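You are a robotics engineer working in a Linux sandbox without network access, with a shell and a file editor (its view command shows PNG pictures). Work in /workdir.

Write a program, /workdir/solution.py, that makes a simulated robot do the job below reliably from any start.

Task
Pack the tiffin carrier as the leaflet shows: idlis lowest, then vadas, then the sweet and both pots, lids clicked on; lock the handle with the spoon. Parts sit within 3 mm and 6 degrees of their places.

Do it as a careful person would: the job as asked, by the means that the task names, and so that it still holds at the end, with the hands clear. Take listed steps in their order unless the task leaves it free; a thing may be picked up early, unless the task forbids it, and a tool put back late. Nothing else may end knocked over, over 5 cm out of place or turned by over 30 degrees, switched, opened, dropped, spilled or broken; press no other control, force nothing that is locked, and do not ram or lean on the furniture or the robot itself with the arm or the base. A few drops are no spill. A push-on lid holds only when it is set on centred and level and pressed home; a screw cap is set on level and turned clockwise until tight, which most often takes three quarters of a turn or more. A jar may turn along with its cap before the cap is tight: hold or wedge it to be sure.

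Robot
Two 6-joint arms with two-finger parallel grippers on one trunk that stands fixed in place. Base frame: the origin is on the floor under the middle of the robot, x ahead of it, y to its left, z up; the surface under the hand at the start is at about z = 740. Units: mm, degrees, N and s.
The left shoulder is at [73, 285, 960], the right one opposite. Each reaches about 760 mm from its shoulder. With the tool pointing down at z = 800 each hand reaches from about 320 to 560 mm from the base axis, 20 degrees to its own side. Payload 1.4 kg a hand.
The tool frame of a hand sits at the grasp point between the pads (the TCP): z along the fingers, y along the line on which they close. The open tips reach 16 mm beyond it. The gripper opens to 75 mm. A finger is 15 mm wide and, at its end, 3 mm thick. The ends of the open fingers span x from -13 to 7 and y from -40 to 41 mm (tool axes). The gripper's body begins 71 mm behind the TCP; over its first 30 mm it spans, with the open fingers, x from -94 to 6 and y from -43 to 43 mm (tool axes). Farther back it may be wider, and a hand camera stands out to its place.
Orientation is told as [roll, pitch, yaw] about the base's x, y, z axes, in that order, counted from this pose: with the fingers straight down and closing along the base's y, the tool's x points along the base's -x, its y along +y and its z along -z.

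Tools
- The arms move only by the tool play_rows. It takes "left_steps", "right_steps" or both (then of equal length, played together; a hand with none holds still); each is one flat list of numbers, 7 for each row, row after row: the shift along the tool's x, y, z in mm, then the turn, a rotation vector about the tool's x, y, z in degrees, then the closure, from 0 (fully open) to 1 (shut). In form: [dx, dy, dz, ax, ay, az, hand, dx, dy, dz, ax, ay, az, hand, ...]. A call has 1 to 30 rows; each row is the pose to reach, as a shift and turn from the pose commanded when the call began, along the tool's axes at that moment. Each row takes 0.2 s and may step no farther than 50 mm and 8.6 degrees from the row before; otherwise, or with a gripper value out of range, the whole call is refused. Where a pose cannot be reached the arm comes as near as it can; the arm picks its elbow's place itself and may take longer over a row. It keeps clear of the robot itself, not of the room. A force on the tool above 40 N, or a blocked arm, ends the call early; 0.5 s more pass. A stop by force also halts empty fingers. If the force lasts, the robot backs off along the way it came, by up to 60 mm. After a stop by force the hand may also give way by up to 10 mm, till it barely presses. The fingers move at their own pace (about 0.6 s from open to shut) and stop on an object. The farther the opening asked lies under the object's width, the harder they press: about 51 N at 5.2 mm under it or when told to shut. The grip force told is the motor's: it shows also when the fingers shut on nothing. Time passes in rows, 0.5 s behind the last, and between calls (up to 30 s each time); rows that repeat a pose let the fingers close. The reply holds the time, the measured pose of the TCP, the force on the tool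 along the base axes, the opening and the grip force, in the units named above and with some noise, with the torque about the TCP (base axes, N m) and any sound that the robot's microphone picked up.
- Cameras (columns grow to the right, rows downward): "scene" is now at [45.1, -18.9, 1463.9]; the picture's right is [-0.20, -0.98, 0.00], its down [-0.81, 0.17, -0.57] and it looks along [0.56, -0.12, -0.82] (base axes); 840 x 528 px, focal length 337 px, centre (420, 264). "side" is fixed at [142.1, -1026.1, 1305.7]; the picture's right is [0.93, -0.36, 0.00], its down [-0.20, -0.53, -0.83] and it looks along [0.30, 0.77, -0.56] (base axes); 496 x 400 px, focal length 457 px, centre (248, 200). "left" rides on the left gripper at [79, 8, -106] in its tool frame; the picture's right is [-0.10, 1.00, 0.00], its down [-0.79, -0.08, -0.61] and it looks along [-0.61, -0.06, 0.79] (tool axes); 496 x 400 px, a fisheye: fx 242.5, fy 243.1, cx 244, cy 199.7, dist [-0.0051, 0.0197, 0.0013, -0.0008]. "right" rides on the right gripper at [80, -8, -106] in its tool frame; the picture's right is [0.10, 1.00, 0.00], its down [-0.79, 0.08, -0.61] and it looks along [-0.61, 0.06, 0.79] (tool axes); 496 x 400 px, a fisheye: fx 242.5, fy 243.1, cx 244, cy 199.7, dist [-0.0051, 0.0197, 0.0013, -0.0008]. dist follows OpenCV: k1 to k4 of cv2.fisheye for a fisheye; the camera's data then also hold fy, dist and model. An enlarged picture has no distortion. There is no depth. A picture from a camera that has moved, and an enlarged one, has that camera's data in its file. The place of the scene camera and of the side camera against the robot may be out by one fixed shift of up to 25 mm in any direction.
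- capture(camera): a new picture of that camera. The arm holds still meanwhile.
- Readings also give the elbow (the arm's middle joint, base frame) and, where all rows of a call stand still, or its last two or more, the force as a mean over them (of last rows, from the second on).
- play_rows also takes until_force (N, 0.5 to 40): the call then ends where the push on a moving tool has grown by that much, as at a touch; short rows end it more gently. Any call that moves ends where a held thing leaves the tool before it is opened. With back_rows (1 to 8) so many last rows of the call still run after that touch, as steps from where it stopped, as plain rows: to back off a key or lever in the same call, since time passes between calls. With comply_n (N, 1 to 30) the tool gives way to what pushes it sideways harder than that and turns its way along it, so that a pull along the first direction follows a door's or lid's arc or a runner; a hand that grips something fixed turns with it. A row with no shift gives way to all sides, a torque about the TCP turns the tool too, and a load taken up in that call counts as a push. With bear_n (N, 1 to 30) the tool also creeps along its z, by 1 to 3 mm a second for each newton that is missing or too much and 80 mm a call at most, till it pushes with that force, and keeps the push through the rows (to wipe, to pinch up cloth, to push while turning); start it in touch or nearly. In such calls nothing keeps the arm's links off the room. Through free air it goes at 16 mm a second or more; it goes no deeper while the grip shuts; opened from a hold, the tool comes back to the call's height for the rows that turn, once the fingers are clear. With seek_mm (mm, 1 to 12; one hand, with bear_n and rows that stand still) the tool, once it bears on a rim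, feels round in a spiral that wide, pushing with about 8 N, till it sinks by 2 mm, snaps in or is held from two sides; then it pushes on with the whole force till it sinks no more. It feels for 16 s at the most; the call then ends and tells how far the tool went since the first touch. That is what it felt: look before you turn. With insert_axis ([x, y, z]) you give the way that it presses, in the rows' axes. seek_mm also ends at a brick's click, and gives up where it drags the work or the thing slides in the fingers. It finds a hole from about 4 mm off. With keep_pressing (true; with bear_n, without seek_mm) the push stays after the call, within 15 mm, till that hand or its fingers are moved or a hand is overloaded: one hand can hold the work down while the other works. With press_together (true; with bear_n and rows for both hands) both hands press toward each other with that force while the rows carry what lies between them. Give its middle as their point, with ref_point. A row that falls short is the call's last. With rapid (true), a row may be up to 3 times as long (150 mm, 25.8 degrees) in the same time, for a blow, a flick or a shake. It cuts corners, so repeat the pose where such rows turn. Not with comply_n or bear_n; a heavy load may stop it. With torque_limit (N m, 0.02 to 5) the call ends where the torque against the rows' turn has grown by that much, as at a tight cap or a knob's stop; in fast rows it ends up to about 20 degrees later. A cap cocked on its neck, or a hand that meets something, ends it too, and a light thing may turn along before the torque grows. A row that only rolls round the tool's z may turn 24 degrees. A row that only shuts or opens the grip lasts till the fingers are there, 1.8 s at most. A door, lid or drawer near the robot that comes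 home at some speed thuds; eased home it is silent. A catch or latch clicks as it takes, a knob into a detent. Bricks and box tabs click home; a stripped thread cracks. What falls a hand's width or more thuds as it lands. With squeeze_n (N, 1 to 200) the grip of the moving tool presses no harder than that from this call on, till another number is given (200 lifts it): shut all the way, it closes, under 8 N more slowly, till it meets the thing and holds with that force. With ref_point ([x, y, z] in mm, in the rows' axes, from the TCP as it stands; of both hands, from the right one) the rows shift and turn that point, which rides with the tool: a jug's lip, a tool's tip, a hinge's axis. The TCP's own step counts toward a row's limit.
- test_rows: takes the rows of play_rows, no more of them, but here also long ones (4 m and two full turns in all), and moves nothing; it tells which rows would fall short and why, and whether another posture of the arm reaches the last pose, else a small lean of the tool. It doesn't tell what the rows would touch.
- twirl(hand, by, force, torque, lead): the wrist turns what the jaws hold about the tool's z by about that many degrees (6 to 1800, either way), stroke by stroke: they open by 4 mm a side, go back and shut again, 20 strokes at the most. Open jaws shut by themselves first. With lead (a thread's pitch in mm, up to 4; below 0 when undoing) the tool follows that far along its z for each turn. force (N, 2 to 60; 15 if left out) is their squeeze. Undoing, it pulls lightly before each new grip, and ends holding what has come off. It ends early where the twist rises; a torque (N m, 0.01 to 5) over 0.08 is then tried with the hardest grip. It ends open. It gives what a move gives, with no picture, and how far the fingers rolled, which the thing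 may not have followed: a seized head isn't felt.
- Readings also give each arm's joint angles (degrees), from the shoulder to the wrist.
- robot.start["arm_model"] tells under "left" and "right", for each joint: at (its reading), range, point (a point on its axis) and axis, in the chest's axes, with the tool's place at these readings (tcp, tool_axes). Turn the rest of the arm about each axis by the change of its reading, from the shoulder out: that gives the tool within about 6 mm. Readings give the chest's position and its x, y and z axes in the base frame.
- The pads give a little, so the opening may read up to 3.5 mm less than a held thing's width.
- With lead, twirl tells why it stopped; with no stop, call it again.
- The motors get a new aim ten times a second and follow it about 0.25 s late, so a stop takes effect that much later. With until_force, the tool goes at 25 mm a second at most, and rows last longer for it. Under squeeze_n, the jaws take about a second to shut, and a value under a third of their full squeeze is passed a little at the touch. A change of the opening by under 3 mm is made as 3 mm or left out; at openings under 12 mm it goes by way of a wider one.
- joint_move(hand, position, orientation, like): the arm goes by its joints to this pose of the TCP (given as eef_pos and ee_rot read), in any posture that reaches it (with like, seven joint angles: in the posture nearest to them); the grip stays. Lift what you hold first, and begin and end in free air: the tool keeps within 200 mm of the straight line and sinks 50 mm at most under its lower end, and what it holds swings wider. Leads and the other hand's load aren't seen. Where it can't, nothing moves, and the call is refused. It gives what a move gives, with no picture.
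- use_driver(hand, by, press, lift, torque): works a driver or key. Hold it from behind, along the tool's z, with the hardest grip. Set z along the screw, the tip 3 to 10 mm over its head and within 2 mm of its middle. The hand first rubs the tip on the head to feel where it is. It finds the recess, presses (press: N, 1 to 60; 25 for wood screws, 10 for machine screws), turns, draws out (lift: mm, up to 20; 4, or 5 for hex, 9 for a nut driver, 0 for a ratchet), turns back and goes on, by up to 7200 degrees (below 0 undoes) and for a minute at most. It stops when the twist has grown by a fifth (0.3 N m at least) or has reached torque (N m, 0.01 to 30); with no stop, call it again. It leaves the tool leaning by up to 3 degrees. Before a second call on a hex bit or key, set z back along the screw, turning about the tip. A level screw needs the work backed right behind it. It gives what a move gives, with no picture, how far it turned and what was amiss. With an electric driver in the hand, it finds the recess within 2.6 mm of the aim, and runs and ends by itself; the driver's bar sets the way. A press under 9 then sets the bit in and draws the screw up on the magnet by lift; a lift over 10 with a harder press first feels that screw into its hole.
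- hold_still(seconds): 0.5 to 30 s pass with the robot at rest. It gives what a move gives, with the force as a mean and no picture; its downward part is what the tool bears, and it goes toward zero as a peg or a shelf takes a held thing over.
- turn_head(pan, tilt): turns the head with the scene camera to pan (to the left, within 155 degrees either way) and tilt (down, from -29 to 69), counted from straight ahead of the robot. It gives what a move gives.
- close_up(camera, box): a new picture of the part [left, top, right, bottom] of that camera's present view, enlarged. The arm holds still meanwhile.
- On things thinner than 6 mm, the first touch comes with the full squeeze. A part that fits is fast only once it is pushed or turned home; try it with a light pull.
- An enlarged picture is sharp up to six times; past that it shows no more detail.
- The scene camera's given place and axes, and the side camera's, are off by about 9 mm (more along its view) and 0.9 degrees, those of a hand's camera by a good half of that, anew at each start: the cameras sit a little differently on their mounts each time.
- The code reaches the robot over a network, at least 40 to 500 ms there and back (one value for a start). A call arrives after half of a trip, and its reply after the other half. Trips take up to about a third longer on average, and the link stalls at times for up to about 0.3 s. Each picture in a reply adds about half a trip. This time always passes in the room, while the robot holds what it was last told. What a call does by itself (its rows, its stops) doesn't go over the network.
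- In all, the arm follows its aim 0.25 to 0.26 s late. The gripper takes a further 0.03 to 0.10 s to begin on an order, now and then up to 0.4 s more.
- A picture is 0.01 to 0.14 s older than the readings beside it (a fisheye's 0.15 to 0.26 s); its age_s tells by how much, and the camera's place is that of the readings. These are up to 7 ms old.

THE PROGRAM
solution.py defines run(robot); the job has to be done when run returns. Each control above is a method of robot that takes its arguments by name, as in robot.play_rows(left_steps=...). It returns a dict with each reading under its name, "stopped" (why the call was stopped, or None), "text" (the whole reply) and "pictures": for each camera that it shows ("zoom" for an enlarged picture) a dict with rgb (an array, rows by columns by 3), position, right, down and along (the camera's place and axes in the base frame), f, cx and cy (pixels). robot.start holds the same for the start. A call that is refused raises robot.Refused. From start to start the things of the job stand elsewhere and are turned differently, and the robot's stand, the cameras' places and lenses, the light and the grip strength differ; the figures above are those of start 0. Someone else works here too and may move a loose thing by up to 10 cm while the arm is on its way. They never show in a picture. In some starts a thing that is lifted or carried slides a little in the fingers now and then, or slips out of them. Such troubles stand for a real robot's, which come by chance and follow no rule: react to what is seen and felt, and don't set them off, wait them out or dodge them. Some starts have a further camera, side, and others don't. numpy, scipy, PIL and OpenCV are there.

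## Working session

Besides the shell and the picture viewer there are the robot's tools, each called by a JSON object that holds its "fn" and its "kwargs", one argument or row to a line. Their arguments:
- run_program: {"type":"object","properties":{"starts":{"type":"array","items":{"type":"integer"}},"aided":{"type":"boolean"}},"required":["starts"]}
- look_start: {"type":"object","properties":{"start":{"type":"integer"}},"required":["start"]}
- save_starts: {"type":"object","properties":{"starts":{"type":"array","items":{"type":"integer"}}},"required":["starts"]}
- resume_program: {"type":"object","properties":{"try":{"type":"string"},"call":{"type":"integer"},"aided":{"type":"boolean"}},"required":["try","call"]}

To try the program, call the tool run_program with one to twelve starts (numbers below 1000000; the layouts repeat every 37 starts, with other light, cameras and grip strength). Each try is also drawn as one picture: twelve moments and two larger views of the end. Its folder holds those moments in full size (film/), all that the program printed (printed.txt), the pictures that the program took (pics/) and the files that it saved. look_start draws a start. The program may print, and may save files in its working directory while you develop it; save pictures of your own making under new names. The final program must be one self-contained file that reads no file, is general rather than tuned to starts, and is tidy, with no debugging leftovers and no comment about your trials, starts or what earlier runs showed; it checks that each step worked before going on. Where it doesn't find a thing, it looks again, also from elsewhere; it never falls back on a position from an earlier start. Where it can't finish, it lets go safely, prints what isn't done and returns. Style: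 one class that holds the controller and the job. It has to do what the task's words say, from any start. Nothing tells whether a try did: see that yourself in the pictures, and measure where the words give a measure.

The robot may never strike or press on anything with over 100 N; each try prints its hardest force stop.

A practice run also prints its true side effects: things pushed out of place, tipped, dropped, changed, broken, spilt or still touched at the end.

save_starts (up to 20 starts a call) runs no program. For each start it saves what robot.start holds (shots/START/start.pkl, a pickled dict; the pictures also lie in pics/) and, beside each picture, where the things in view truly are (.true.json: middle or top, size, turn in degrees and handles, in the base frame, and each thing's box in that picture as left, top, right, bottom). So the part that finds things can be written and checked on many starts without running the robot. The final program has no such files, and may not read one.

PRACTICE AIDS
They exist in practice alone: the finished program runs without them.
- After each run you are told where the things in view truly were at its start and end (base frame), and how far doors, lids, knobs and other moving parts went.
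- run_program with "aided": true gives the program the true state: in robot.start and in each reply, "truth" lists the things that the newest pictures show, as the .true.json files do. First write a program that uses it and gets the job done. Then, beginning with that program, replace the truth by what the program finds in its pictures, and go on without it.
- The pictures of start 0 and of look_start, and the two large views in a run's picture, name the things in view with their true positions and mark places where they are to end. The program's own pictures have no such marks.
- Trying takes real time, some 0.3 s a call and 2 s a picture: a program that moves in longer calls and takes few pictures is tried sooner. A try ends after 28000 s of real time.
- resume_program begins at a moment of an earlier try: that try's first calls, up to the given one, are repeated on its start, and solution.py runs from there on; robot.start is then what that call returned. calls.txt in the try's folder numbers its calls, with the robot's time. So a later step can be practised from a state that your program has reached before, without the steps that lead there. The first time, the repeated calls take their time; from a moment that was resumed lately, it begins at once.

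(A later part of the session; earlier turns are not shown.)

```bash
cd /workdir; cat src/j_job.py
```

```text
    # ------------------------------------------------------------ the job: frame and tins

    def choose(self, kind):
        """The thing that the present step is about: the nearest one of its kind, and the same on a new attempt."""
        if self.current is None:
            self.current = min(self.loose(kind), key=lambda thing: np.linalg.norm(thing.position - self.frame.position))
        return self.current

    def in_way(self, spaces):
        """How far each thing is from being in the way of the work at the frame's place."""
        (centre, radius), (side, side_radius) = self.keep_free()
        return {thing: min(space(centre)[0] - radius, space(side)[0] - side_radius if thing.shape.height > 26 else self.FREE)
                for thing, space in spaces.items()}

    def spaces(self):
        return {thing: self.view.space([thing], edge=False) for thing in self.things if thing is not self.frame}

    def choose_frame_place(self):
        """Where both arms can work on the frame, with few things in the way."""
        duties = [("left", grip(BACK + [0, 0, height], (2, 13), 90, 30)) for height in (20, 130)]
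        duties += [("right", grip(np.array([20, -53, 262]), (-8, -7), 200, 30))]
        duties += [("right", grip(FRONT_RIGHT + [0, 0, 160], (0, 10), 150, 12))]
        duties += [("right", grip(np.array([x, 0, SPOON_SEAT]), (4, 14), 180, 38)) for x in (75, 230)]
        spaces, edge, options = self.spaces(), self.view.space([]), []
        for x, y, yaw in product(range(350, 511, 10), range(-160, 101, 10), (-12, 0, 12, 24, 34)):
            spot = self.frame_place = pose((x, y, TABLE), yaw=heading([x, y] - SHOULDER["left"][:2]) - 90 + yaw)
            if edge(spot[:3, 3])[0] < 80:
                continue
            gaps = self.in_way(spaces)
            in_way = [thing for thing, gap in gaps.items() if gap < 12]
            if any(not thing.shape.grips or thing.kind in ("idli", "vada") for thing in in_way):
                continue
            margin = min(joint_margin(self.joints(hand, spot @ T)) for hand, T in duties)
            room = min(gap for gap in gaps.values() if gap >= 12)
            if margin > 5 and self.clearance("right", spot @ duties[-1][1], 14, np.zeros((0, 3))) > 20:
                options.append((0.7 * min(margin, 24) + 0.2 * min(room, 40) - 5 * len(in_way) - 0.1 * abs(yaw), spot))
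        if not options:
            raise Trouble("no place for the frame within reach of both arms")
        self.frame_place = max(options, key=lambda option: option[0])[1]

    def set_up_frame(self):
        self.choose_frame_place()
        spot = self.frame_place
        for _ in range(10):
            gaps = self.in_way(self.spaces())
            thing = min((thing for thing in gaps if thing.shape.grips), key=gaps.get)
            if gaps[thing] < 9:
                self.move_aside(thing)
                continue
            hand, turned = self.fetch(self.frame, lambda: spot, 30)
            self.put_on_table(hand, spot @ turned)
            if self.frame_is_set_up():
                return
        raise Trouble("could not set the frame in its place")

    def frame_is_set_up(self):
        """Counts the empty frame's axes like those of its place; returns whether it stands there."""
        if self.frame.pose[:3, 0] @ self.frame_place[:3, 0] < 0:
            self.world.rename(self.frame, pose(yaw=180))
        return strayed(self.frame.pose, self.frame_place) < 10

    def approach(self, hand, goal, watch):
        """Travels toward a pose, and looks before it would enter a tight place."""
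        self.travel(hand, goal(), enter=False)
        if self.miss(hand, goal()) > 18:
            watch()

    def lower(self, hand, place, heights, watch, within=0.7):
        """Lowers a load in stages toward its place, lining it up anew at each; returns False if it is held up."""
        for height in heights:
            goal = lambda: raised(self.tool_for(hand, place()), height)
            if self.miss(hand, goal()) > 5 and not self.feel(hand, goal()):
                return False
            for _ in range(3):
                self.world.loosen(self.held[hand], [0.3] * 6)
                watch()
                miss = self.miss(hand, goal())
                self.reach(hand, goal(), within, step=3)
                if miss < 2.5:
                    break
        return True

    def seat(self, hand, place, depth=5.0):
        """Sets the load down from just above its place; returns how far above that it came to rest."""
        goal = self.tool_for(hand, place)
        self.glide(hand, raised(goal, -depth), step=1.5)
        self.note("seat", self.arms[hand].position - goal[:3, 3])
        return self.arms[hand].position[2] - goal[2, 3]

    def nudged(self):
        """Allows for the frame having slid a little under a touch."""
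        self.world.loosen(self.frame, [1.2, 1.2, 0, 0, 0, 0.8])

    def watcher(self, cameras, things, centre, half):
        """A function that measures things from these cameras round a point of the frame; the first must be seen."""
        def watch():
            seen = [thing for camera in cameras for thing in self.look(camera, things, moved(self.frame.pose, centre), half)]
            if things[0] not in seen:
                raise Trouble(f"the {things[0].kind} is not where it was")
        return watch

    def leave_on_frame(self, hand, turned, rise, extra):
        """Lets go of a part of the carrier, which from now on goes with the frame."""
        thing = self.held[hand]
        self.release(hand, rise, extra)
        self.world.attach(thing, self.frame)
        self.world.rename(thing, turned)
        self.world.loosen(thing, [1, 1, 2, 1.5, 1.5, 1])
        self.nudged()

    def confirm_seat(self, thing, seen, height):
        """Checks that a part was seen lying level in the middle of the frame at this height."""
        off = to_vector(pose(-height * UP) @ thing.local)
        self.note(thing.kind, "off", off)
        if thing not in seen or np.abs(off[:3]).max() > 2.8 or lean(thing.local) > 2.5:
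            raise Trouble(f"the {thing.kind} is not seated")
        self.rest_on(thing, self.frame, height)

    def stack_tin(self, level):
        if not self.tins and not self.frame_is_set_up():
            self.set_up_frame()
        tin, frame = self.choose("tin"), self.frame
        floor = BASE_FLOOR + level * TIN_PITCH
        over = UPRIGHT_TOP - floor
        upright_grips = [grip for grip in tin.shape.grips if lean(grip) > 147]
        hand, turned = self.fetch(tin, lambda: raised(frame.pose, floor), over + 20, grips=upright_grips)
        place = lambda: raised(frame.pose, floor) @ turned

        def watch():
            self.look(hand, [tin, frame])
            if frame not in self.look(hand, [tin, frame] + self.tins[-1:], moved(tin.pose, 10 * UP), 105) and \
                    tin.position[2] > TABLE + UPRIGHT_TOP and not self.look_at("scene", frame):
                raise Trouble("the frame is not where it was")

        self.travel(hand, raised(self.tool_for(hand, place()), over + 20))
        for _ in range(3):
            if self.lower(hand, place, (over + 18, over + 5, over - 22), watch) and \
                    self.lower(hand, place, (10,), watch, within=1.2):
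                break
            self.lift_clear(hand)
            self.nudged()
            self.world.loosen(tin, [2] * 6)
        else:
            raise Trouble("the tin does not go down the uprights")
        self.seat(hand, place())
        self.leave_on_frame(hand, turned, 50, 14)
        self.confirm_seat(tin, self.inspect(hand, tin, [frame]), floor)
        self.buried |= set(self.contents() if self.tins else ())
        self.tins.append(tin)

    def inspect(self, hand, top, others):
        """Looks down on the topmost part and on other things; returns those that were found."""
        centre = moved(top.pose, 0.5 * top.shape.height * UP)
        azimuth = heading(centre - SHOULDER[hand])
        self.travel(hand, self.viewpoint(hand, centre, [aimed(azimuth, tilt)[:, 2] for tilt in (6, 16, 26)], (180, 220, 260)))
        return self.look(hand, [top] + others, centre, 85)

    # ------------------------------------------------------------ the job: what goes into the tins

    def contents(self):
        return [thing for thing in self.things if thing.parent is self.tins[-1]]

    def set_in(self, thing, support, spot, hands=HANDS):
        """Sets a thing down in the topmost tin, at a spot of that tin or of a pot in it; returns the hand."""
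        tin = self.tins[-1]
        over = tin.position[2] + TIN_HEIGHT - moved(support.pose, spot)[2]
        hand, turned = self.fetch(thing, lambda: support.pose @ pose(spot), over + 15, hands)
        place = lambda: support.pose @ pose(spot) @ turned
        watch = self.watcher([hand], [tin, thing] + self.contents(), tin.local[:3, 3] + 45 * UP, 85)
        self.approach(hand, lambda: raised(self.tool_for(hand, place()), over + 10), watch)
        if not self.lower(hand, place, (over + 10, 18), watch):
            raise Trouble(f"something is in the way of the {thing.kind}")
        self.reach(hand, raised(self.tool_for(hand, place()), 5), 0.7, step=3)
        self.seat(hand, place(), 3.5)
        self.release(hand, over + 8, 4.5)
        self.world.attach(thing, tin)
        self.world.loosen(thing, [1.5, 1.5, 2, 3, 3, 1])
        if support is tin:
            self.rest_on(thing, tin, TIN_FLOOR)
        self.nudged()
        return hand

    def check_tin(self, hand, thing):
        """Measures all that lies in the topmost tin; this thing must be among it."""
        for piece in self.contents():
            self.world.loosen(piece, [1, 1, 0, 0, 0, 0])
        others = [thing] + [piece for piece in self.contents() if piece is not thing]
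        if thing not in self.inspect(hand, self.tins[-1], others):
            self.fallen = hand, thing
            raise Trouble(f"the {thing.kind} does not lie in the tin as it should")

    def fork(self, cake, way, R, lift):
        """The pose in which both fingertips touch a cake, and by how many degrees the way lies within their V."""
        tips, across, rings = FORK @ R.T, np.cross(UP, way), cake.shape.bodies[0][0][::40]
        rise = lift - tips[..., 2].min()
        radii = np.interp(tips[..., 2] + rise, rings[:, 2], rings[:, 0], right=0)
        offsets = np.arange(-16, 16.1, 0.25)
        chords = radii ** 2 - (tips @ across - offsets[:, None, None]) ** 2
        ahead = np.where(chords > 0, tips @ way + np.sqrt(np.abs(chords)), -self.FREE).max(2)
        i = 2 + np.abs(ahead[2:-2, 0] - ahead[2:-2, 1]).argmin()
        slopes = np.arctan(ahead[i + 2] - ahead[i - 2]) / DEG
        T = pose(cake.position - ahead[i].max() * way - offsets[i] * across + rise * UP, R)
        return T, min(slopes.max(), -slopes.min())

    def plan_push(self, cake, aim):
        """The stroke that brings a cake nearest to its aim with room for the hand: way, length, tool axes and height."""
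        points, best = self.things_skin([cake], cake.position), (-20.0, None)
        for off in (0, 12, -12, 25, -25, 40, -40, 55, -55):
            way, length = along(heading(aim) + off), np.linalg.norm(aim) * np.cos(off * DEG)
            cost = 0.25 * abs(off)
            for yaw, tilt, side, lift in product((0, 8, -8, 16, -16), (30, 36, 42, 47), (0, 6, -6, 12, -12, 17, -17), (10, 13)):
                R = aimed(heading(-way) + yaw, tilt, side)
                if cost > 8 - best[0] or joint_margin(self.joints("left", pose(cake.position, R))) < 2:
                    continue
                T, within = self.fork(cake, way, R, lift)
                bonus = 0.25 * min(within - 10, 0) - cost
                if within > 3:
                    stroke = [shifted(T, way * length), shifted(T, -3 * way), raised(T, 25), raised(T, 55)]
                    room = self.room_along("left", stroke, FORK_GAP, points, floor=max(best[0] - bonus, 1.5))
                    if room > max(best[0] - bonus, 1.5):
                        best = min(room, 8) + bonus, (way, length, R, lift)
        self.note("push", aim, best[0], *([heading(best[1][0]) - heading(aim), to_polar(pose(cake.position, best[1][2]))[4:],
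                                          heading(-best[1][2][:, 0]) - heading(-best[1][0])] if best[1] else []))
        return best[1]

    def push(self, cake, spot):
        """Slides a cake toward a spot of its tin with the two left fingertips; returns False if there is no room.

        What the last push was off by is allowed for.
        """
        hand, arm, tin = "left", self.arms["left"], self.tins[-1]
        aim = lambda: (moved(tin.pose, spot) - cake.position) * [1, 1, 0]
        plan = self.plan_push(cake, aim())
        if plan is None:
            return False
        way, _, R, lift = plan
        touch = lambda: shifted(self.fork(cake, way, R, lift)[0], -tin.pose[:3, :3] @ self.push_error)
        start = lambda height: raised(shifted(touch(), -3.5 * way), height)
        watch = self.watcher([hand], [tin, cake], tin.local[:3, 3] + 40 * UP, 85)
        self.set_gap(hand, FORK_GAP, squeeze_n=200)
        self.approach(hand, partial(start, 50), watch)
        for height in (50, 18):
            if not self.feel(hand, start(height)):
                raise Trouble(f"something is in the way of the fingers beside the {cake.kind}")
            watch()
        self.reach(hand, start(18), 1.5)
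        self.reach(hand, start(0), 0.8, step=3)
        first, stroke = touch(), aim() if abs(wrap(heading(aim()) - heading(way))) < 10 else way * (aim() @ way)
        end = command = shifted(first, stroke - 0.3 * way)
        for _ in range(4):
            self.glide(hand, command, step=1.5)
            short = (end[:3, 3] - arm.position) * [1, 1, 0.5]
            if np.linalg.norm(short[:2]) < 0.5 or short @ way < -0.2:
                break
            command = shifted(command, 0.8 * np.clip(short, -2, 2))
        went = (arm.position - first[:3, 3]) * [1, 1, 0]
        self.note("pushed", went - stroke, self.reply["left_wrist_force"])
        self.play(hand, [raised(shifted(end, -back * way), height) for back, height in (
            (2, 0), (4, 1), (5, 4), (5, 9), (5, 16), (5, 26), (5, 38), (5, 50))])
        self.world.rename(cake, pose(inverse(cake.pose)[:3, :3] @ went))
        self.world.loosen(cake, np.array([1, 1, 0, 0, 0, 0]) * (1.5 + 0.05 * np.linalg.norm(went)))
        self.nudged()
        expected = cake.local[:3, 3].copy()
        self.check_tin(hand, cake)
        self.note("push error", cake.local[:3, 3] - expected, self.push_error)
        self.push_error = np.clip(self.push_error + 0.7 * (cake.local[:3, 3] - expected), -3, 3) * [1, 1, 0]
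        return True

    def push_in(self, kind, spot, start):
        """Beside the front spots the fingers have no room round a cake: it is set down at start and pushed on."""
        cake, tin = self.choose(kind), self.tins[-1]
        off = lambda spot: np.linalg.norm((cake.local[:3, 3] - spot)[:2])
        before = spot + [-1.6 * np.sign(spot[0]), 7, 0]
        self.check_tin("left" if cake.parent is tin else self.set_in(cake, tin, start, ["left"]), cake)
        for attempt in range(7):
            self.note(kind, "off", cake.local[:3, 3] - spot)
            if off(spot) < 1.3 + 0.15 * attempt:
                return
            if not self.push(cake, before if off(spot) > 12 else spot):
                if off(spot) < 2.6:
                    return
                self.check_tin(self.set_in(cake, tin, start, ["left"]), cake)
        if off(spot) > 2.8:
            raise Trouble(f"the {kind} is not at its place")

    def put_in(self, kind, spot, hands=HANDS):
        """Sets a piece at its spot of the topmost tin, and anew as long as it lies off that."""
        piece, tin, allowance = self.choose(kind), self.tins[-1], np.zeros(3)
        for attempt in range(5):
            placed = attempt or piece.parent is not tin
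            self.check_tin(self.set_in(piece, tin, spot - allowance, hands) if placed else hands[0], piece)
            off = (piece.local[:3, 3] - spot) * [1, 1, 0]
            self.note(kind, "off", off)
            if np.linalg.norm(off) < 1.7 + 0.25 * attempt:
                return
            allowance = np.clip(allowance + 0.5 * off * bool(placed), -2, 2)
        raise Trouble(f"the {kind} is not at its place")

    def press(self, cap):
        """Presses a pot's lid straight down with the shut fingers; returns the hand and whether it clicked."""
        top = lambda: moved(cap.pose, cap.shape.height * UP)
        points = self.things_skin([cap], cap.position)

        def rated(hand, yaw, tilt):
            T = grip(top(), (4 if tilt else 0.5, 15), yaw, tilt)
            return min(self.room_along(hand, [raised(T, -5), raised(T, 40)], 0, points), 12) - 0.3 * tilt

        hand, yaw, tilt = max(product(HANDS, range(0, 360, 15), (0, 8, 16, 24, 32)), key=lambda option: rated(*option))
        arm, touch = self.arms[hand], lambda: grip(top(), (4 if tilt else 0.5, 15), yaw, tilt)
        self.make_way(hand)
        self.set_gap(hand, 0, squeeze_n=30)
        self.travel(hand, raised(touch(), 40))
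        self.look(hand, [self.tins[-1], cap], top(), 80)
        self.reach(hand, raised(touch(), 5), 1.0)
        self.glide(hand, raised(touch(), -1), step=1.5)
        self.play(hand, [arm.pose] * 14, bear_n=30, insert_axis=(-UP @ self.command[hand][:3, :3]).tolist())
        clicked = "click" in self.reply["text"]
        self.note("press", hand, tilt, (arm.position - touch()[:3, 3]), self.reply[hand + "_wrist_force"], self.reply["text"][-400:])
        self.glide(hand, raised(arm.pose, 40))
        self.nudged()
        return hand, clicked

    def cap_pot(self, spot):
        cap = self.choose("cap")
        pot = min((thing for thing in self.contents() if thing.kind == "pot"),
                  key=lambda pot: np.linalg.norm(pot.local[:3, 3] - spot))
        for _ in range(3):
            self.check_tin(self.set_in(cap, pot, (CAP_SEAT + 3) * UP), cap)
            self.note("cap on pot", to_vector(inverse(pot.pose) @ cap.pose))
            hand, clicked = self.press(cap)
            self.world.loosen(cap, [1, 1, 3, 2, 2, 0])
            self.check_tin(hand, cap)
            self.note("cap on pot", to_vector(inverse(pot.pose) @ cap.pose))
            if clicked:
                return
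        raise Trouble("a pot's lid does not click on")

    # ------------------------------------------------------------ the job: closing the carrier

    def put_lid(self):
        """The lid only just fits between the uprights: it goes down beside them and slides in."""
        lid, frame = self.choose("lid"), self.frame
        over = UPRIGHT_TOP - LID_SEAT
        hand, turned = self.fetch(lid, lambda: raised(frame.pose, LID_SEAT), over + 15)
        place = lambda aside=0.0: frame.pose @ pose((0, aside, LID_SEAT)) @ turned
        aside = 26 * np.sign(moved(inverse(frame.pose), SHOULDER[hand])[1])
        watch = self.watcher([hand, "scene"], [frame, self.tins[-1], lid], (LID_SEAT + 25) * UP, 100)
        self.travel(hand, raised(self.tool_for(hand, place(aside)), over + 15))
        if not (self.lower(hand, partial(place, aside), (over + 12, 18), watch) and self.lower(hand, place, (14,), watch)):
            raise Trouble("the lid does not go between the uprights")
        self.seat(hand, place())
        self.leave_on_frame(hand, pose(), 45, 12)
        self.confirm_seat(lid, self.inspect(hand, lid, [frame]), LID_SEAT)
        self.buried |= set(self.contents())

    def watch_from_side(self, busy):
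        """Sets the left camera where it sees the near upright's top from the side, clear of the right hand's poses."""
        centre = moved(self.frame.pose, [UPRIGHT_X - 15, 0, SPOON_SEAT])
        ways = [self.frame.pose[:3, :3] @ aimed(yaw, tilt)[:, 2] for yaw in (90, 75) for tilt in (52, 62)]
        avoid = np.vstack([moved(T, GRIPPER_SKIN) for T in busy])
        self.travel("left", self.viewpoint("left", centre, ways, (200, 240, 280), avoid))

    def put_handle(self):
        handle, frame = self.choose("handle"), self.frame
        over = UPRIGHT_TOP - HANDLE_SEAT
        hand, turned = self.fetch(handle, lambda: raised(frame.pose, HANDLE_SEAT), over + 15, ("right",))
        place = lambda: raised(frame.pose, HANDLE_SEAT) @ turned
        self.travel(hand, raised(self.tool_for(hand, place()), over + 15))
        self.watch_from_side([self.tool_for(hand, place())])
        watch = self.watcher([hand, "left"], [frame, handle], [20, 0, UPRIGHT_TOP - 10], 100)
        for _ in range(4):
            if self.lower(hand, place, (over + 10, over + 3), watch, within=0.5) and self.lower(hand, place, (7,), watch, 1.2):
                break
            self.lift_clear(hand)
            self.nudged()
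            self.world.loosen(handle, [2] * 6)
        else:
            raise Trouble("the handle does not go over the uprights")
        self.seat(hand, place())
        self.leave_on_frame(hand, turned, 40, 14)
        centre = moved(frame.pose, HANDLE_SEAT * UP)
        self.confirm_seat(handle, self.look("left", [frame, handle], centre, 100) + self.look(hand, [frame, handle]), HANDLE_SEAT)

    def spoon_at(self, tip, rise=0.0):
        """The spoon's pose on its way through the uprights, by the place of its tip along the frame."""
        return self.frame.pose @ pose((tip + SPOON_TIP, 0, SPOON_SEAT + rise), yaw=180)

    def thread_spoon(self):
        """Takes the spoon by its neck and threads it through both uprights, as far as the fingers let it."""
        spoon, frame, hand = self.choose("spoon"), self.frame, "right"
        neck = [grip(np.array([SPOON_NECK + 8, 0, 3]), (4.5, 13.5), 0, tilt) for tilt in (34, 38)]
        self.fetch(spoon, lambda: self.spoon_at(UPRIGHT_X + 20), 20, (hand,), neck)
        self.travel(hand, self.tool_for(hand, self.spoon_at(UPRIGHT_X + 22, 8)))
        self.watch_from_side([self.tool_for(hand, self.spoon_at(tip)) for tip in (-70, 0, 80)])
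        # Each stop lies just before or just behind something that the tip has to pass.
        stops = ((UPRIGHT_X + 16, 3), (UPRIGHT_X + 5, 1.2), (UPRIGHT_X - 8, 1.2), (34, 1), (-34, 1), (-UPRIGHT_X + 7, 1), (-UPRIGHT_X - 7, 1))
        for tip, rise in stops:
            watch = self.watcher(["left", "scene"], [frame, spoon], [(tip + UPRIGHT_X) / 2 + 15, 0, SPOON_SEAT - 10], 125)
            before = frame.position
            if not self.lower(hand, partial(self.spoon_at, tip, rise), (0,), watch, within=0.6):
                raise Trouble("the spoon does not go through the uprights")
            self.note("spoon", to_vector(inverse(self.spoon_at(tip)) @ spoon.pose), frame.position - before)
        self.leave_on_frame(hand, pose(), 30, 10)

    def push_spoon_home(self):
        spoon, hand = next(thing for thing in self.things if thing.kind == "spoon"), "right"
        bowl = lambda: spoon.pose @ grip(np.array([-75, 0, 4]), (1, 9), 0, 36)
        watch = self.watcher(["left", "scene"], [spoon, self.frame], [40, 0, SPOON_SEAT - 10], 125)
        for _ in range(4):
            self.world.loosen(spoon, [1.5, 0.5, 0.5, 1, 0.5, 0.5])
            watch()
            short = spoon.local[0, 3] - SPOON_HOME
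            self.note("spoon", to_vector(inverse(self.spoon_at(SPOON_HOME - SPOON_TIP)) @ spoon.pose))
            if abs(short) < 1.3:
                return
            self.set_gap(hand, 44)
            self.reach(hand, raised(bowl(), 25), 1.5)
            self.reach(hand, bowl(), 0.7, step=4)
            self.set_gap(hand, 0, squeeze_n=12)
            end = shifted(self.arms[hand].pose, -short * self.frame.pose[:3, 0])
            self.reach(hand, end, 0.6, step=1.5)
            self.set_gap(hand, 44)
            self.glide(hand, raised(end, 30))
            self.world.rename(spoon, pose((short, 0, 0)))
            self.nudged()
        raise Trouble("the spoon is not pushed home")

    # ------------------------------------------------------------ the job as a whole

    def note(self, *words):
        pass

    def get_ready(self):
        for hand in HANDS:
            self.park(hand)
        self.find_all()

    def steps(self):
        """The job in the leaflet's order: what each step is called, and the step."""
        steps = [("finding the parts", self.get_ready),
                 ("checking the hands", lambda: [self.calibrate(hand) for hand in HANDS]),
                 ("the frame", self.set_up_frame)]
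        for level, kind in enumerate(("idli", "vada")):
            steps += [(f"the tin for the {kind}s", partial(self.stack_tin, level)),
                      (f"the first {kind}", partial(self.push_in, kind, FRONT_LEFT, np.array([-13, 12, TIN_FLOOR]))),
                      (f"the second {kind}", partial(self.push_in, kind, FRONT_RIGHT, np.array([14.5, 15.5, TIN_FLOOR]))),
                      (f"the third {kind}", partial(self.put_in, kind, BACK, ["left"]))]
        return steps + [
            ("the top tin", partial(self.stack_tin, 2)),
            ("the sweet", partial(self.put_in, "laddoo", BACK)),
            ("the first pot", partial(self.put_in, "pot", FRONT_LEFT)),
            ("the second pot", partial(self.put_in, "pot", FRONT_RIGHT)),
            ("the first pot's lid", partial(self.cap_pot, FRONT_LEFT)),
            ("the second pot's lid", partial(self.cap_pot, FRONT_RIGHT)),
            ("the carrier's lid", self.put_lid),
            ("the handle", self.put_handle),
            ("threading the spoon", self.thread_spoon),
            ("pushing the spoon home", self.push_spoon_home),
            ("clearing the hands", lambda: [self.park(hand) for hand in HANDS[::-1]])]

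    def empty_hand(self, hand):
        """Draws a hand up from where it works and puts its load, if it has one, on a free spot of the table."""
        thing = self.held[hand]
        if self.arms[hand].position[2] < TABLE + 240:
            self.lift_clear(hand)
        if thing is not None:
            self.make_way(hand)
            way = SimpleNamespace(hand=hand, grip=inverse(thing.local), take_room=self.FREE)
            self.put_on_table(hand, self.way_to_table(thing, [way]).place)

    def find_fallen(self):
        """Looks for a thing that got away: in the topmost tin if it was over that, else on the table."""
        hand, thing = self.fallen
        if self.tins and np.linalg.norm((thing.position - self.frame.position)[:2]) < 70:
            top = self.tins[-1]
            spot = moved(inverse(top.pose), thing.position) * [1, 1, 0]
            heights = {"tin": [TIN_PITCH], "lid": [TIN_PITCH], "handle": [HANDLE_SEAT - top.local[2, 3]], "spoon": []}
            for height in heights.get(thing.kind, [TIN_FLOOR, TIN_FLOOR + 20]):
                yaw = heading((inverse(top.pose) @ thing.pose)[:, 0])
                self.world.put(thing, pose(spot + height * UP, yaw=yaw), [12, 12, 5, 6, 6, 5], top)
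                if thing in self.inspect(hand, top, [thing]):
                    self.world.attach(thing, top if thing.shape.radius < 50 else self.frame)
                    self.fallen = None
                    return
        self.world.attach(thing, None)
        self.find_again(thing)
        self.fallen = None

    def recover(self):
        """Gets both hands empty and clear, and finds out anew where things are."""
        for hand in HANDS:
            self.empty_hand(hand)
        if self.tins:
            self.find_stack()
        if self.fallen:
            self.find_fallen()
        if self.frame:
            self.survey([kind for kind, shape in SHAPES.items() if shape.grips and self.loose(kind)
                         and not (self.tins and kind == "frame")])

    def attempt(self, name, step):
        """Does a step, anew if it goes wrong; returns whether it is done."""
        self.current = None
        for tries in range(self.TRIES):
            try:
                if tries:
                    self.recover()
                step()
                return True
            except (Trouble, self.robot.Refused) as trouble:
                print(f"{name}: {trouble}")
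        return False

    def give_up(self):
        for hand in HANDS:
            for move in (self.empty_hand, self.park):
                try:
                    move(hand)
                except (Trouble, self.robot.Refused) as trouble:
                    print(f"clearing the {hand} hand: {trouble}")

    def pack(self):
        steps = self.steps()
        for done, (name, step) in enumerate(steps):
            if not self.attempt(name, step):
                self.give_up()
                print("Not done: " + ", ".join(name for name, _ in steps[done:]))
                return
        print("The tiffin carrier is packed and locked.")


def run(robot):
    TiffinPacker(robot).pack()
```

```bash
cd /workdir; cat src/g_control.py src/h_look.py
```

```text
# ---------------------------------------------------------------- the robot and its job

class Trouble(Exception):
    """A step did not work."""


def raised(T, height):
    return shifted(T, height * UP)


def strayed(A, B):
    """How far two poses are apart, in millimetres or degrees."""
    way = to_vector(inverse(A) @ B)
    return max(np.linalg.norm(way[:3]), np.linalg.norm(way[3:]))


def turns_of(shape):
    """The turns after which a shape looks the same."""
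    return [pose(yaw=yaw) for yaw in np.arange(0, 360, shape.period or 10)]


class TiffinPacker:
    PARKED = {"left": [70, 255, 50, 0, 16, 0], "right": [-85, 255, 50, 0, 16, 0]}
    HEAD_POSES = ((-15, 55), (-38, 58), (8, 58))
    FREE, ROOMY, TRIES = 1e3, 19.0, 5

    def __init__(self, robot):
        self.robot, self.world, self.things, self.buried = robot, Estimate(), [], set()
        self.arms, self.cameras, self.lenses, self.mounts, self.command = {}, {}, {}, {}, {}
        self.held = dict.fromkeys(HANDS)
        self.closure = dict.fromkeys(HANDS, 0.0)
        self.lead = {hand: np.zeros(6) for hand in HANDS}
        self.fields = DistanceField(FINGER, 1.5), DistanceField(PALM + CAMERA_ARM, 3.0)
        self.reply, self.view, self.tins = robot.start, None, []
        self.frame, self.frame_place, self.current, self.fallen = None, None, None, None
        self.push_error = np.zeros(3)
        for hand in HANDS:
            shoulder = self.world.add(Body(pose(SHOULDER[hand])), [10, 5, 5, 0.5, 0.8, 0.2])
            self.arms[hand] = self.world.add(Arm(shoulder), np.r_[Arm.OFFSET, Arm.PLAY])
            self.lenses[hand], self.command[hand] = robot.start["pictures"][hand], self.reading(hand)
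            self.mounts[hand] = inverse(self.reading(hand)) @ camera_pose(self.lenses[hand])
            self.cameras[hand] = self.world.add(Body(self.mounts[hand], self.arms[hand]), [6, 6, 6, 0.45, 0.45, 0.45])
        self.cameras["scene"] = self.world.add(Body(np.eye(4)), np.ones(6))
        self.take_in(robot.start)

    # ------------------------------------------------------------ moving

    def reading(self, hand):
        R = Rotation.from_euler("xyz", self.reply[hand + "_ee_rot"], degrees=True).as_matrix()
        return pose(self.reply[hand + "_eef_pos"], R @ TOOL_DOWN)

    def take_in(self, reply):
        self.reply = reply
        for hand, arm in self.arms.items():
            self.world.move_arm(arm, joints_for(shifted(self.reading(hand), -SHOULDER[hand])))
            arm.gap = reply[hand + "_finger_gap"]

    def joints(self, hand, T):
        """What the joints read when the tool truly is at T."""
        arm = self.arms[hand]
        return joints_for(inverse(arm.parent.pose) @ T) - arm.offsets

    def play(self, hand, path, shake=False, **options):
        """Moves the tool through true poses, a row for each; returns whether it ran to the end.

        A dying shake at the end frees the joints from their friction. What the tool is then still
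        short by is sag, and the command leads by that from there on.
        """
        lead, aims = self.lead[hand], [self.command[hand]]
        joints = [self.joints(hand, pose(T[:3, 3] + lead[:3], from_vector(lead)[:3, :3] @ T[:3, :3])) for T in path]
        for q in joints + (list(joints[-1] + SHAKE) if shake else []):
            aim, last = shifted(arm_chain(np.clip(q, JOINT_LOW - 3, JOINT_HIGH + 3))[0], SHOULDER[hand]), aims[-1]
            count = steps_between(last, aim, 45, 8)
            aims += [blend(last, aim, (i + 1) / count) for i in range(count)]
        if not self.send(hand, aims[1:], options):
            return False
        if shake:
            T, arm = path[-1], self.arms[hand]
            short = np.r_[T[:3, 3] - arm.position, to_vector(T @ inverse(arm.pose))[3:]]
            self.lead[hand] = np.clip(lead + 0.6 * np.clip(short, -3, 3), -LEAD_LIMIT, LEAD_LIMIT)
        return True

    def send(self, hand, aims, options, alarms=0):
        """Plays commanded poses, as many in one call as it takes."""
        while aims:
            count = 30 if steps_between(self.command[hand], aims[:30][-1], self.FREE, 60) == 1 else 20
            rows = [np.r_[to_vector(inverse(self.command[hand]) @ aim), self.closure[hand]] for aim in aims[:count]]
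            self.take_in(self.robot.play_rows(**{hand + "_steps": np.ravel(rows).tolist()}, **options))
            stopped = self.reply["stopped"]
            self.command[hand] = self.reading(hand) if stopped or "bear_n" in options else aims[len(rows) - 1]
            self.check_hold(hand)
            if stopped:
                if "left the tool" not in stopped or alarms > 2:
                    return False
                nearest = np.argmin([strayed(self.command[hand], aim) for aim in aims[:count]])
                return self.send(hand, aims[nearest:], options, alarms + 1)
            aims = aims[count:]
        return True

    def check_hold(self, hand):
        thing = self.held[hand]
        if thing is not None and (self.arms[hand].gap < thing.shape.least_gap or self.reply[hand + "_finger_force"] < 0.6):
            self.let_go(hand)
            self.fallen = hand, thing
            raise Trouble(f"the {thing.kind} slipped out of the fingers")

    def glide(self, hand, T, step=12.0, **options):
        """Moves in a straight line, by so many millimetres a row."""
        start = self.arms[hand].pose
        count = steps_between(start, T, step, 4)
        return self.play(hand, [blend(start, T, (i + 1) / count) for i in range(count)], **options)

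    def miss(self, hand, T):
        """How far the tool is from a pose, in millimetres and degrees; height counts less."""
        arm = self.arms[hand]
        return np.linalg.norm(np.r_[(T[:3, 3] - arm.position) * [1, 1, 0.6], to_vector(inverse(arm.pose) @ T)[3:]])

    def reach(self, hand, T, within=1.0, step=8.0, tries=3):
        """Goes straight to a pose and comes to rest there; returns how far off it is in the end."""
        lead = self.lead[hand]
        for _ in range(tries):
            if self.miss(hand, T) < within:
                break
            self.glide(hand, T, step, shake=True)
        if self.miss(hand, T) > 3:
            self.lead[hand] = lead
        return self.miss(hand, T)

    def feel(self, hand, T, step=5.0):
        """Goes straight to a pose, giving up at a firm touch; returns whether it got there."""
        for _ in range(4):
            miss = self.miss(hand, T)
            if miss < 4 or self.glide(hand, T, step, until_force=7):
                break
            if self.miss(hand, T) > miss - 1.5:
                return False
        return self.reach(hand, T, 1.5, tries=2) < 3

    def set_gap(self, hand, gap, **options):
        """Works the fingers while the arm's command stays as it is."""
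        self.closure[hand] = float(np.clip(1 - gap / FULL_GAP, 0, 1))
        self.send(hand, [self.command[hand]] * 2, options)

    def let_go(self, hand):
        thing, self.held[hand] = self.held[hand], None
        if thing is not None:
            self.world.attach(thing, None)

    # ------------------------------------------------------------ keeping clear

    def links(self, hand, q):
        """Balls that cover the forearm and the wrist: their middles and radii."""
        arm = self.arms[hand]
        _, (_, _, elbow, pitch, wrist, _), axes = arm_chain(q + arm.offsets)
        middles = np.vstack([np.linspace(elbow, pitch, 7), wrist, wrist + 65 * axes[4]])
        return moved(arm.parent.pose, middles), np.array([50] * 7 + [42, 45])

    def things_skin(self, without=(), near=None):
        """Points on the things that stand about."""
        points = np.vstack([np.zeros((0, 3))] + [
            moved(thing.pose, thing.shape.skin) for thing in self.things if thing not in without
            and thing not in self.held.values() and (thing not in self.buried or thing.kind == "tin")])
        return points if near is None else points[np.linalg.norm((points - near)[:, :2], axis=1) < 330]

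    def obstacles(self, hand):
        """Points on all that the hand must not touch, the other arm and its load included."""
        other = HANDS[hand == "left"]
        middles, radii = self.links(other, self.arms[other].read)
        load = self.held[other]
        return np.vstack([self.things_skin(), (middles[:, None] + radii[:, None, None] * BALL).reshape(-1, 3),
                          moved(self.arms[other].pose, GRIPPER_SKIN)] + ([moved(load.pose, load.shape.skin)] if load else []))

    def clearance(self, hand, T, gap, points, own=None, floor=-np.inf, slack=None):
        """The least room round the arm in mm, with nearness to a joint's stop and to the trunk counted in.

        own are points that only the fingers may touch. Stops early once the room is under floor.
        With slack, stops and trunk count only where they are reached, give or take that.
        """
        q = self.joints(hand, T)
        corners = moved(T, gripper_corners(gap))
        heights = corners[:, 2] - TABLE
        leeway = min(3 * (joint_margin(q) - 1), np.hypot(*(corners - SHOULDER[hand])[:, :2].T).min() - 100)
        room = min(leeway if slack is None else 10 * (leeway + slack), 30 * heights[:48].min(), heights[48:].min() - 2)
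        if room <= max(floor, 0):
            return room
        local = moved(inverse(T), points)
        room = min(room, self.fields[0].nearest(np.c_[local[:, 0], np.abs(local[:, 1]) - gap / 2, local[:, 2]]))
        if room <= floor:
            return room
        if own is not None:
            points, local = np.vstack([points, own]), np.vstack([local, moved(inverse(T), own)])
        middles, radii = self.links(hand, q)
        tall = points[points[:, 2] > (middles[:, 2] - radii).min() - 30][::2]
        return min(room, self.fields[1].nearest(local) - 1,
                   (cdist(middles, tall).min(1, initial=self.FREE) - radii).min())

    def room_along(self, hand, poses, gap, points, own=None, floor=-np.inf):
        room = np.inf
        for T in poses:
            room = min(room, self.clearance(hand, T, gap, points, own, floor))
            if room <= floor:
                break
        return room

    def room_for(self, hand):
        """A function that tells the room round a hand and its load at a pose."""
        arm, load, points = self.arms[hand], self.held[hand], self.obstacles(hand)
        tree, slack = cKDTree(points), 4 + max(0, -3 * (joint_margin(arm.read) - 1))

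        def room(T):
            free = self.clearance(hand, T, arm.gap, points, slack=slack)
            if load is None or free < 0:
                return free
            skin = moved(T @ load.local, load.shape.skin[::1 + len(load.shape.skin) // 200])
            return min(free, tree.query(skin, distance_upper_bound=40)[0].min() - 1, skin[:, 2].min() - TABLE)
        return room

    def way_out(self, hand, T, room):
        """The best straight way from a pose to one with room round it, as poses 10 mm apart."""
        level, first, options = np.array([1, 1, 0]), room(T), []
        backward = unit(T[:3, 0] * level), unit((SHOULDER[hand] - T[:3, 3]) * level)
        for way in [UP] + [unit(UP + share * back) for share in (0.35, 0.9, 2.5) for back in backward]:
            path, rooms = [T], [first]
            while len(path) < 22 and min(first, 0) - 1 < rooms[-1] < self.ROOMY:
                path.append(shifted(T, 10 * len(path) * way))
                rooms.append(room(path[-1]))
            count = np.argmax(rooms) + 1
            least = min(rooms[1:count] or [first])
            options.append((min(least, first, 12) + 0.4 * min(max(rooms), self.ROOMY) - 0.03 * count, path[:count]))
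            if rooms[-1] >= self.ROOMY and least > min(first, 12) - 1:
                break
        return max(options, key=lambda option: option[0])[1]

    def route(self, hand, ends, is_clear):
        """A short clear way between two poses, as poses about 20 mm or 5 degrees apart; None if there is none.

        It leads over poses above the ends, and over more and more that are drawn round the straight way.
        """
        shoulder, random = self.arms[hand].parent.position, np.random.default_rng(0)
        nodes = start, end = [to_polar(shifted(T, -shoulder)) for T in ends]
        place = lambda v: shifted(from_polar(v), shoulder)

        def leg(i, j):
            a, b = nodes[i], nodes[j]
            count = max(steps_between(from_polar(a), from_polar(b), 20, 5), int(np.abs(b - a)[[0, 3]].max() / 5))
            return [place(v) for v in np.linspace(a, b, count + 1)[1:]]

        @cache
        def is_open(i, j):
            poses = leg(i, j)
            return all(is_clear(T) for T in poses[1::3] + poses[::3] + poses[2::3])

        blocked = []
        for spread in (0, 0.5, 1, 1.5):
            trials = np.array([np.r_[v[:2], v[2] + rise, v[3:]] for v in (start, end) for rise in (40, 80, 130, 190)])
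            if spread:
                trials = start + np.outer(random.uniform(-0.4, 1.4, 90).clip(0, 1), end - start)
                trials += spread * random.normal(size=trials.shape) * [12, 70, 40, 15, 10, 8]
                trials[:, 2] += random.uniform(0, 1, len(trials)) * np.maximum(70 - trials[:, 2], 0)
            nodes = nodes + [v for v in trials if is_clear(place(v))]
            lengths = cdist(*[np.array(nodes) * [6, 1, 1, 3, 3, 3]] * 2) ** (1 + spread / 3) + 30
            for _ in range(120):
                lengths[tuple(np.array(blocked, int).reshape(-1, 2).T)] = np.inf
                total, onward = dijkstra(np.maximum(lengths, lengths.T), indices=1, return_predecessors=True)
                if np.isinf(total[0]):
                    break
                legs = [(0, onward[0])]
                while legs[-1][1] != 1:
                    legs.append((legs[-1][1], onward[legs[-1][1]]))
                shut = next((pair for pair in legs if not is_open(*pair)), None)
                if shut is None:
                    return [T for pair in legs for T in leg(*pair)]
                blocked.append(shut)
        return None

    def travel(self, hand, goal, enter=True):
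        """Goes to a pose by a way that keeps the hand and its load clear of everything.

        Tight places are left and entered slowly and in a straight line; without enter it stops before that.
        """
        arm, load, room = self.arms[hand], self.held[hand], self.room_for(hand)
        out, into = self.way_out(hand, arm.pose, room), self.way_out(hand, goal, room)[::-1]

        def lowest(T):
            return min(T[2, 3] - 15, np.inf if load is None else (T @ load.local)[2, 3]) - TABLE

        def is_clear(share, T):
            away = np.linalg.norm(ends[:, :3] - T[:3, 3], axis=1)
            return (lowest(T) > share * min(62, (ends[:, 4] - 3 + 0.4 * away).min())
                    and room(T) > share * min(22, (0.7 * ends[:, 3] + 0.1 * away).min()))

        ends = np.array([np.r_[T[:3, 3], room(T), lowest(T)] for T in (out[-1], into[0])])
        for share in (1, 0.6, 0.3):
            middle = self.route(hand, (out[-1], into[0]), partial(is_clear, share))
            if middle is not None:
                break
        else:
            raise Trouble(f"no clear way for the {hand} arm")
        path = out[1:] + [blend(out[-1], middle[0], 0.4)] + middle[:-1] + [blend(([out[-1]] + middle)[-2], into[0], 0.6)]
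        if not self.play(hand, path + into[:1] + (into if enter else into[:1])):
            raise Trouble(f"the {hand} arm was stopped on its way: {self.reply['stopped']}")

    def park(self, hand):
        parked = shifted(from_polar(self.PARKED[hand]), SHOULDER[hand])
        if self.miss(hand, parked) > 45:
            self.travel(hand, parked)

    def make_way(self, hand):
        """Takes the other arm out of this one's room."""
        self.park(HANDS[hand == "left"])

    # ------------------------------------------------------------ looking

    def picture(self, camera, centre=None, half=0.0):
        """A whole picture, or one enlarged to half millimetres round a point."""
        if centre is None:
            lens = self.robot.capture(camera=camera)["pictures"][camera]
        else:
            whole, point = self.lenses[camera], moved(inverse(self.cameras[camera].pose), centre)
            size = np.array(whole["rgb"].shape[1::-1], float)
            reach = np.clip(half * whole["f"] / np.linalg.norm(point), size[1] / 12, 0.36 * size[1])
            reach = reach * np.array([size[0] / size[1] if camera == "scene" else 1, 1])
            middle = np.clip(project(whole, point)[0], reach + 1, size - reach - 1)
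            lens = self.robot.close_up(camera=camera, box=np.r_[middle - reach, middle + reach].tolist())["pictures"]["zoom"]
        if camera in HANDS:
            read = camera_pose(lens) @ inverse(self.mounts[camera])
            self.world.move_arm(self.arms[camera], joints_for(shifted(read, -SHOULDER[camera])))
        return smoothed(lens)

    def screens(self, camera):
        """The solids that can hide things, in a camera's axes."""
        into = inverse(self.cameras[camera].pose)
        planes = [moved_planes(into @ arm.pose, gripper_planes(arm.gap)) for arm in self.arms.values()]
        planes += [moved_planes(into @ thing.pose, thing.shape.planes) for thing in self.things
                   if thing not in self.buried and np.linalg.norm(thing.position - self.cameras[camera].position) < (
                       2000 if camera == "scene" else 520)]
        return np.concatenate(planes)

    def measure(self, camera, lens, body, shape, screens, least=0.42):
        """Matches one shape in a picture and takes in the result, if it is convincing.

        Where a thing fits poorly, tries whether it has been nudged or has slid in the fingers.
        """
        eye = self.cameras[camera]

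        def attempt():
            fit = match(lens, shape, inverse(eye.pose) @ body.pose, self.world.spread(body, eye), screens)
            return fit if fit and fit.line.share > 0.22 and fit.score > least and fit.surprise < 36 else None

        best = attempt()
        if body.kind and (best is None or best.score < 0.62 or best.surprise > 14):
            known = self.world.covariance.copy()
            self.world.loosen(self.frame if body in self.tins else body,
                              [5, 5, 4, 4, 4, 5] if body in self.held.values() else [6, 6, 0.2, 0.1, 0.1, 5])
            wider = attempt()
            if wider and wider.score > (max(best.score + 0.08 * (best.surprise < 14), 0.5) if best else 0.55):
                best = wider
            else:
                self.world.covariance = known
        if best:
            self.world.update(body, eye, best.change, best.information)
        return best

    def look(self, camera, things, centre=None, half=0.0):
        """Takes a picture and measures these things in it, in turn; returns those that were found."""
        lens, screens = self.picture(camera, centre, half), self.screens(camera)
        return [thing for thing in things if self.measure(camera, lens, thing, thing.shape, screens)]

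    def look_at(self, camera, thing):
        """Looks closely at one thing; returns whether it is there."""
        middle = moved(thing.pose, 0.5 * thing.shape.height * UP)
        doubt = np.sqrt(np.trace(self.world.spread(thing, self.cameras[camera])[:3, :3]))
        half = np.hypot(thing.shape.radius, 0.5 * thing.shape.height) + 22 + 2 * doubt
        lens, screens = self.picture(camera, middle, half), self.screens(camera)
        if not self.measure(camera, lens, thing, thing.shape, screens):
            return False
        if thing.shape.spun and thing.parent is None:
            yaw, gain = best_turn(lens, thing.shape, inverse(self.cameras[camera].pose) @ thing.pose)
            if abs(yaw) > 5 and gain > 0.06:
                self.world.rename(thing, pose(yaw=yaw))
                self.world.loosen(thing, [2, 2, 0, 0, 0, 3])
                self.measure(camera, lens, thing, thing.shape, screens)
        return True

    def loose(self, *kinds):
        """The things of these kinds that are not yet packed."""
        return [thing for thing in self.things if thing.kind in kinds and thing.parent is None]

    def rest_on(self, thing, support, height, within=0.3):
        """Takes in that a thing stands level at this height on the table (None) or on another thing."""
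        local = thing.pose if support is None else inverse(support.pose) @ thing.pose
        self.world.constrain(thing, support, pose(np.r_[local[:2, 3], height], yaw=heading(local[:, 0])),
                             [self.FREE, self.FREE, within, within / 2, within / 2, self.FREE])

    def turn_head(self, pan, tilt):
        self.take_in(self.robot.turn_head(pan=pan, tilt=tilt))
        self.lenses["scene"] = self.picture("scene")
        self.world.put(self.cameras["scene"], camera_pose(self.lenses["scene"]), [14, 14, 14, 0.8, 0.8, 0.8])

    def sightings(self, kinds):
        """Finds things of these kinds on the table, each place once, the surest first: kind, pose, picture."""
        eye = self.cameras["scene"].pose
        self.view = PlanView(self.picture("scene"), eye)
        zooms, trials = [], []
        for kind in kinds:
            shape = SHAPES[kind]
            spare = 5 - shape.count if kind in ("tin", "lid", "frame") else 3 * (kind in ("handle", "spoon"))
            for score, T in self.view.candidates(shape.mark, shape.count + spare):
                if not shape.grips:
                    trials.append((2 + score, kind, T, None))
                    continue
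                T = raised(T, {"spoon": 11, "idli": 4, "vada": 4}.get(kind, 0))
                middle = moved(T, shape.mark.height * UP)
                zoom = next((lens for at, lens in zooms if np.linalg.norm(project(lens, moved(inverse(eye), middle))
                                                                        - at) < 120), None)
                if zoom is None:
                    zoom = self.picture("scene", middle, 200)
                    zooms.append((project(zoom, moved(inverse(eye), middle)), zoom))
                fit, T = recognise(zoom, eye, shape, T)
                if fit > 0.4 and not (self.tins and np.linalg.norm((T[:3, 3] - self.frame.position)[:2]) < 75):
                    trials.append((fit + 0.3 * score, kind, T, zoom))
        found = []
        for _, kind, T, zoom in sorted(trials, key=lambda trial: -trial[0]):
            room = SHAPES[kind].count - sum(thing.kind == kind and thing.parent is not None for thing in self.things)
            sight = unit(T[:3, 3] + SHAPES[kind].mark.height * UP - eye[:3, 3])
            if sum(kind == other[0] for other in found) < room and all(
                    np.linalg.norm(sight - other[3]) > 0.025 or not (zoom and other[2]) for other in found):
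                found.append((kind, T, zoom, sight))
        return [each[:3] for each in found]

    def survey(self, kinds):
        """Brings the list of things up to date with the head camera; returns the things it saw."""
        for hand in HANDS:
            self.park(hand)
        eye, seen = self.cameras["scene"], []
        sightings = self.sightings(kinds)
        apart = lambda thing, T: np.linalg.norm((thing.position - T[:3, 3])[:2])
        for kind, T, zoom in sorted(sightings, key=lambda s: min((apart(t, s[1]) for t in self.loose(s[0])), default=0)):
            known = [thing for thing in self.loose(kind) if thing not in seen]
            thing = min(known, key=lambda thing: apart(thing, T), default=None)
            if thing is None:
                thing = self.world.add(Body(T, kind=kind), np.ones(6))
                self.things.append(thing)
            seen.append(thing)
            if known and zoom is None:
                continue
            self.world.put(thing, inverse(eye.pose) @ T, [8, 8, 8, 2, 2, 3], eye)
            self.world.attach(thing, None)
            self.stand(thing)
            if zoom is not None:
                self.measure("scene", zoom, thing, thing.shape, ())
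        return seen

    def stand(self, thing):
        """Takes in at what height a loose thing stands: on the table, on the tray or on the spoon's rest."""
        height = 0.0
        for below in self.loose("tray", "rest"):
            local = moved(inverse(below.pose), thing.position)
            if below is not thing and (np.abs(local[:2]) < below.shape.footprint[:, :2].max(0)).all():
                height = {"tray": 4.0, "rest": 11.0}[below.kind]
        if thing.kind == "spoon" and not self.loose("rest"):
            height = 11.0
        self.rest_on(thing, None, TABLE + height, 0.6 if height else 0.25)

    def find_all(self):
        """Finds every thing of the job, from other places of the head if need be."""
        kinds = sorted((kind for kind, shape in SHAPES.items() if shape.count), key=lambda kind: bool(SHAPES[kind].grips))
        for pan, tilt in self.HEAD_POSES:
            self.turn_head(pan, tilt)
            self.survey(kinds)
            missing = [kind for kind in kinds if len(self.loose(kind)) < SHAPES[kind].count]
            if not missing:
                self.frame = self.loose("frame")[0]
                rest = self.world.add(Body(self.loose("spoon")[0].pose @ pose((17, 0, -11)), kind="rest"), np.zeros(6))
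                self.things.append(rest)
                return
        raise Trouble("did not find: " + ", ".join(missing))

    def find_again(self, thing):
        alike = ("tin", "lid") if self.tins else ("tin", "lid", "frame")
        kinds = alike if thing.kind in alike else (thing.kind,)
        for attempt, (pan, tilt) in enumerate(self.HEAD_POSES):
            if attempt:
                self.turn_head(pan, tilt)
            if thing in self.survey(kinds):
                return
        raise Trouble(f"lost the {thing.kind}")

    def find_stack(self):
        """Finds the frame with its tins again, should it have been moved."""
        for hand in HANDS:
            self.park(hand)
        top = ([self.tins[-1]] + [thing for thing in self.things if thing.kind == "lid" and thing.parent])[-1]
        for doubt in (0, 35):
            self.world.loosen(self.frame, [doubt, doubt, 0, 0, 0, 0])
            if self.look_at("scene", top) and self.look_at("scene", self.frame):
                return
        raise Trouble("lost the carrier")

    def viewpoint(self, hand, centre, ways, distances, avoid=np.zeros((0, 3))):
        """The tool pose with most room from which the camera sees a point along one of these ways."""
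        points, mount, options = np.vstack([self.obstacles(hand), avoid]), self.cameras[hand].local, []
        azimuth = heading(centre - SHOULDER[hand])
        for way, distance, off_axis, yaw in product(ways, distances, (6, 18), range(-90, 91, 15)):
            sight, across = turn(1, -off_axis) @ UP, along(azimuth + yaw + 90)
            R = Rotation.align_vectors([unit(way), across], [sight, (0, 1, 0)], [np.inf, 1])[0].as_matrix()
            T = pose(centre - distance * unit(way) - R @ mount[:3, 3], R)
            options.append((0.03 * abs(yaw) + 0.02 * distance + 0.01 * self.miss(hand, T), T))
        best, best_value = None, -np.inf
        for cost, T in sorted(options, key=lambda option: option[0]):
            room = min(self.clearance(hand, T, self.arms[hand].gap, points), 25) if 25 - cost > best_value else 0
            if room > 8 and room - cost > best_value:
                best, best_value = T, room - cost
        if best is None:
            raise Trouble(f"no place for the {hand} camera to look from")
        return best

    def calibrate(self, hand):
        """Learns how the camera sits on the hand and how far the joints are off their readings."""
        arm, inward = self.arms[hand], -20 if hand == "left" else 10
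        self.make_way(hand)
        for i, (swing, yaw, tilt, side) in enumerate(((0, 0, 12, 0), (0, 55, 24, 0), (0, -55, 24, 0), (10, 0, 30, 20))):
            polar = [inward + swing, 340 + 2 * tilt, 35, yaw, tilt, side]
            self.travel(hand, shifted(from_polar(polar), SHOULDER[hand]))
            if i < 3:
                self.set_gap(hand, (18, 45, 72)[i])
                lens = self.picture(hand, moved(arm.pose, [-8, 0, -5]), 30 + 0.8 * arm.gap)
                self.measure(hand, lens, arm, finger_outline(arm.gap), (), least=0.5)
            near = [thing for thing in self.things if thing.shape.grips
                    and np.linalg.norm(thing.position - self.cameras[hand].position) < 520]
            rank = {"tin": 0, "lid": 0, "cap": 1, "laddoo": 1, "frame": 1, "handle": 2}
            self.look(hand, sorted(near, key=lambda thing: rank.get(thing.kind, 3)))
```

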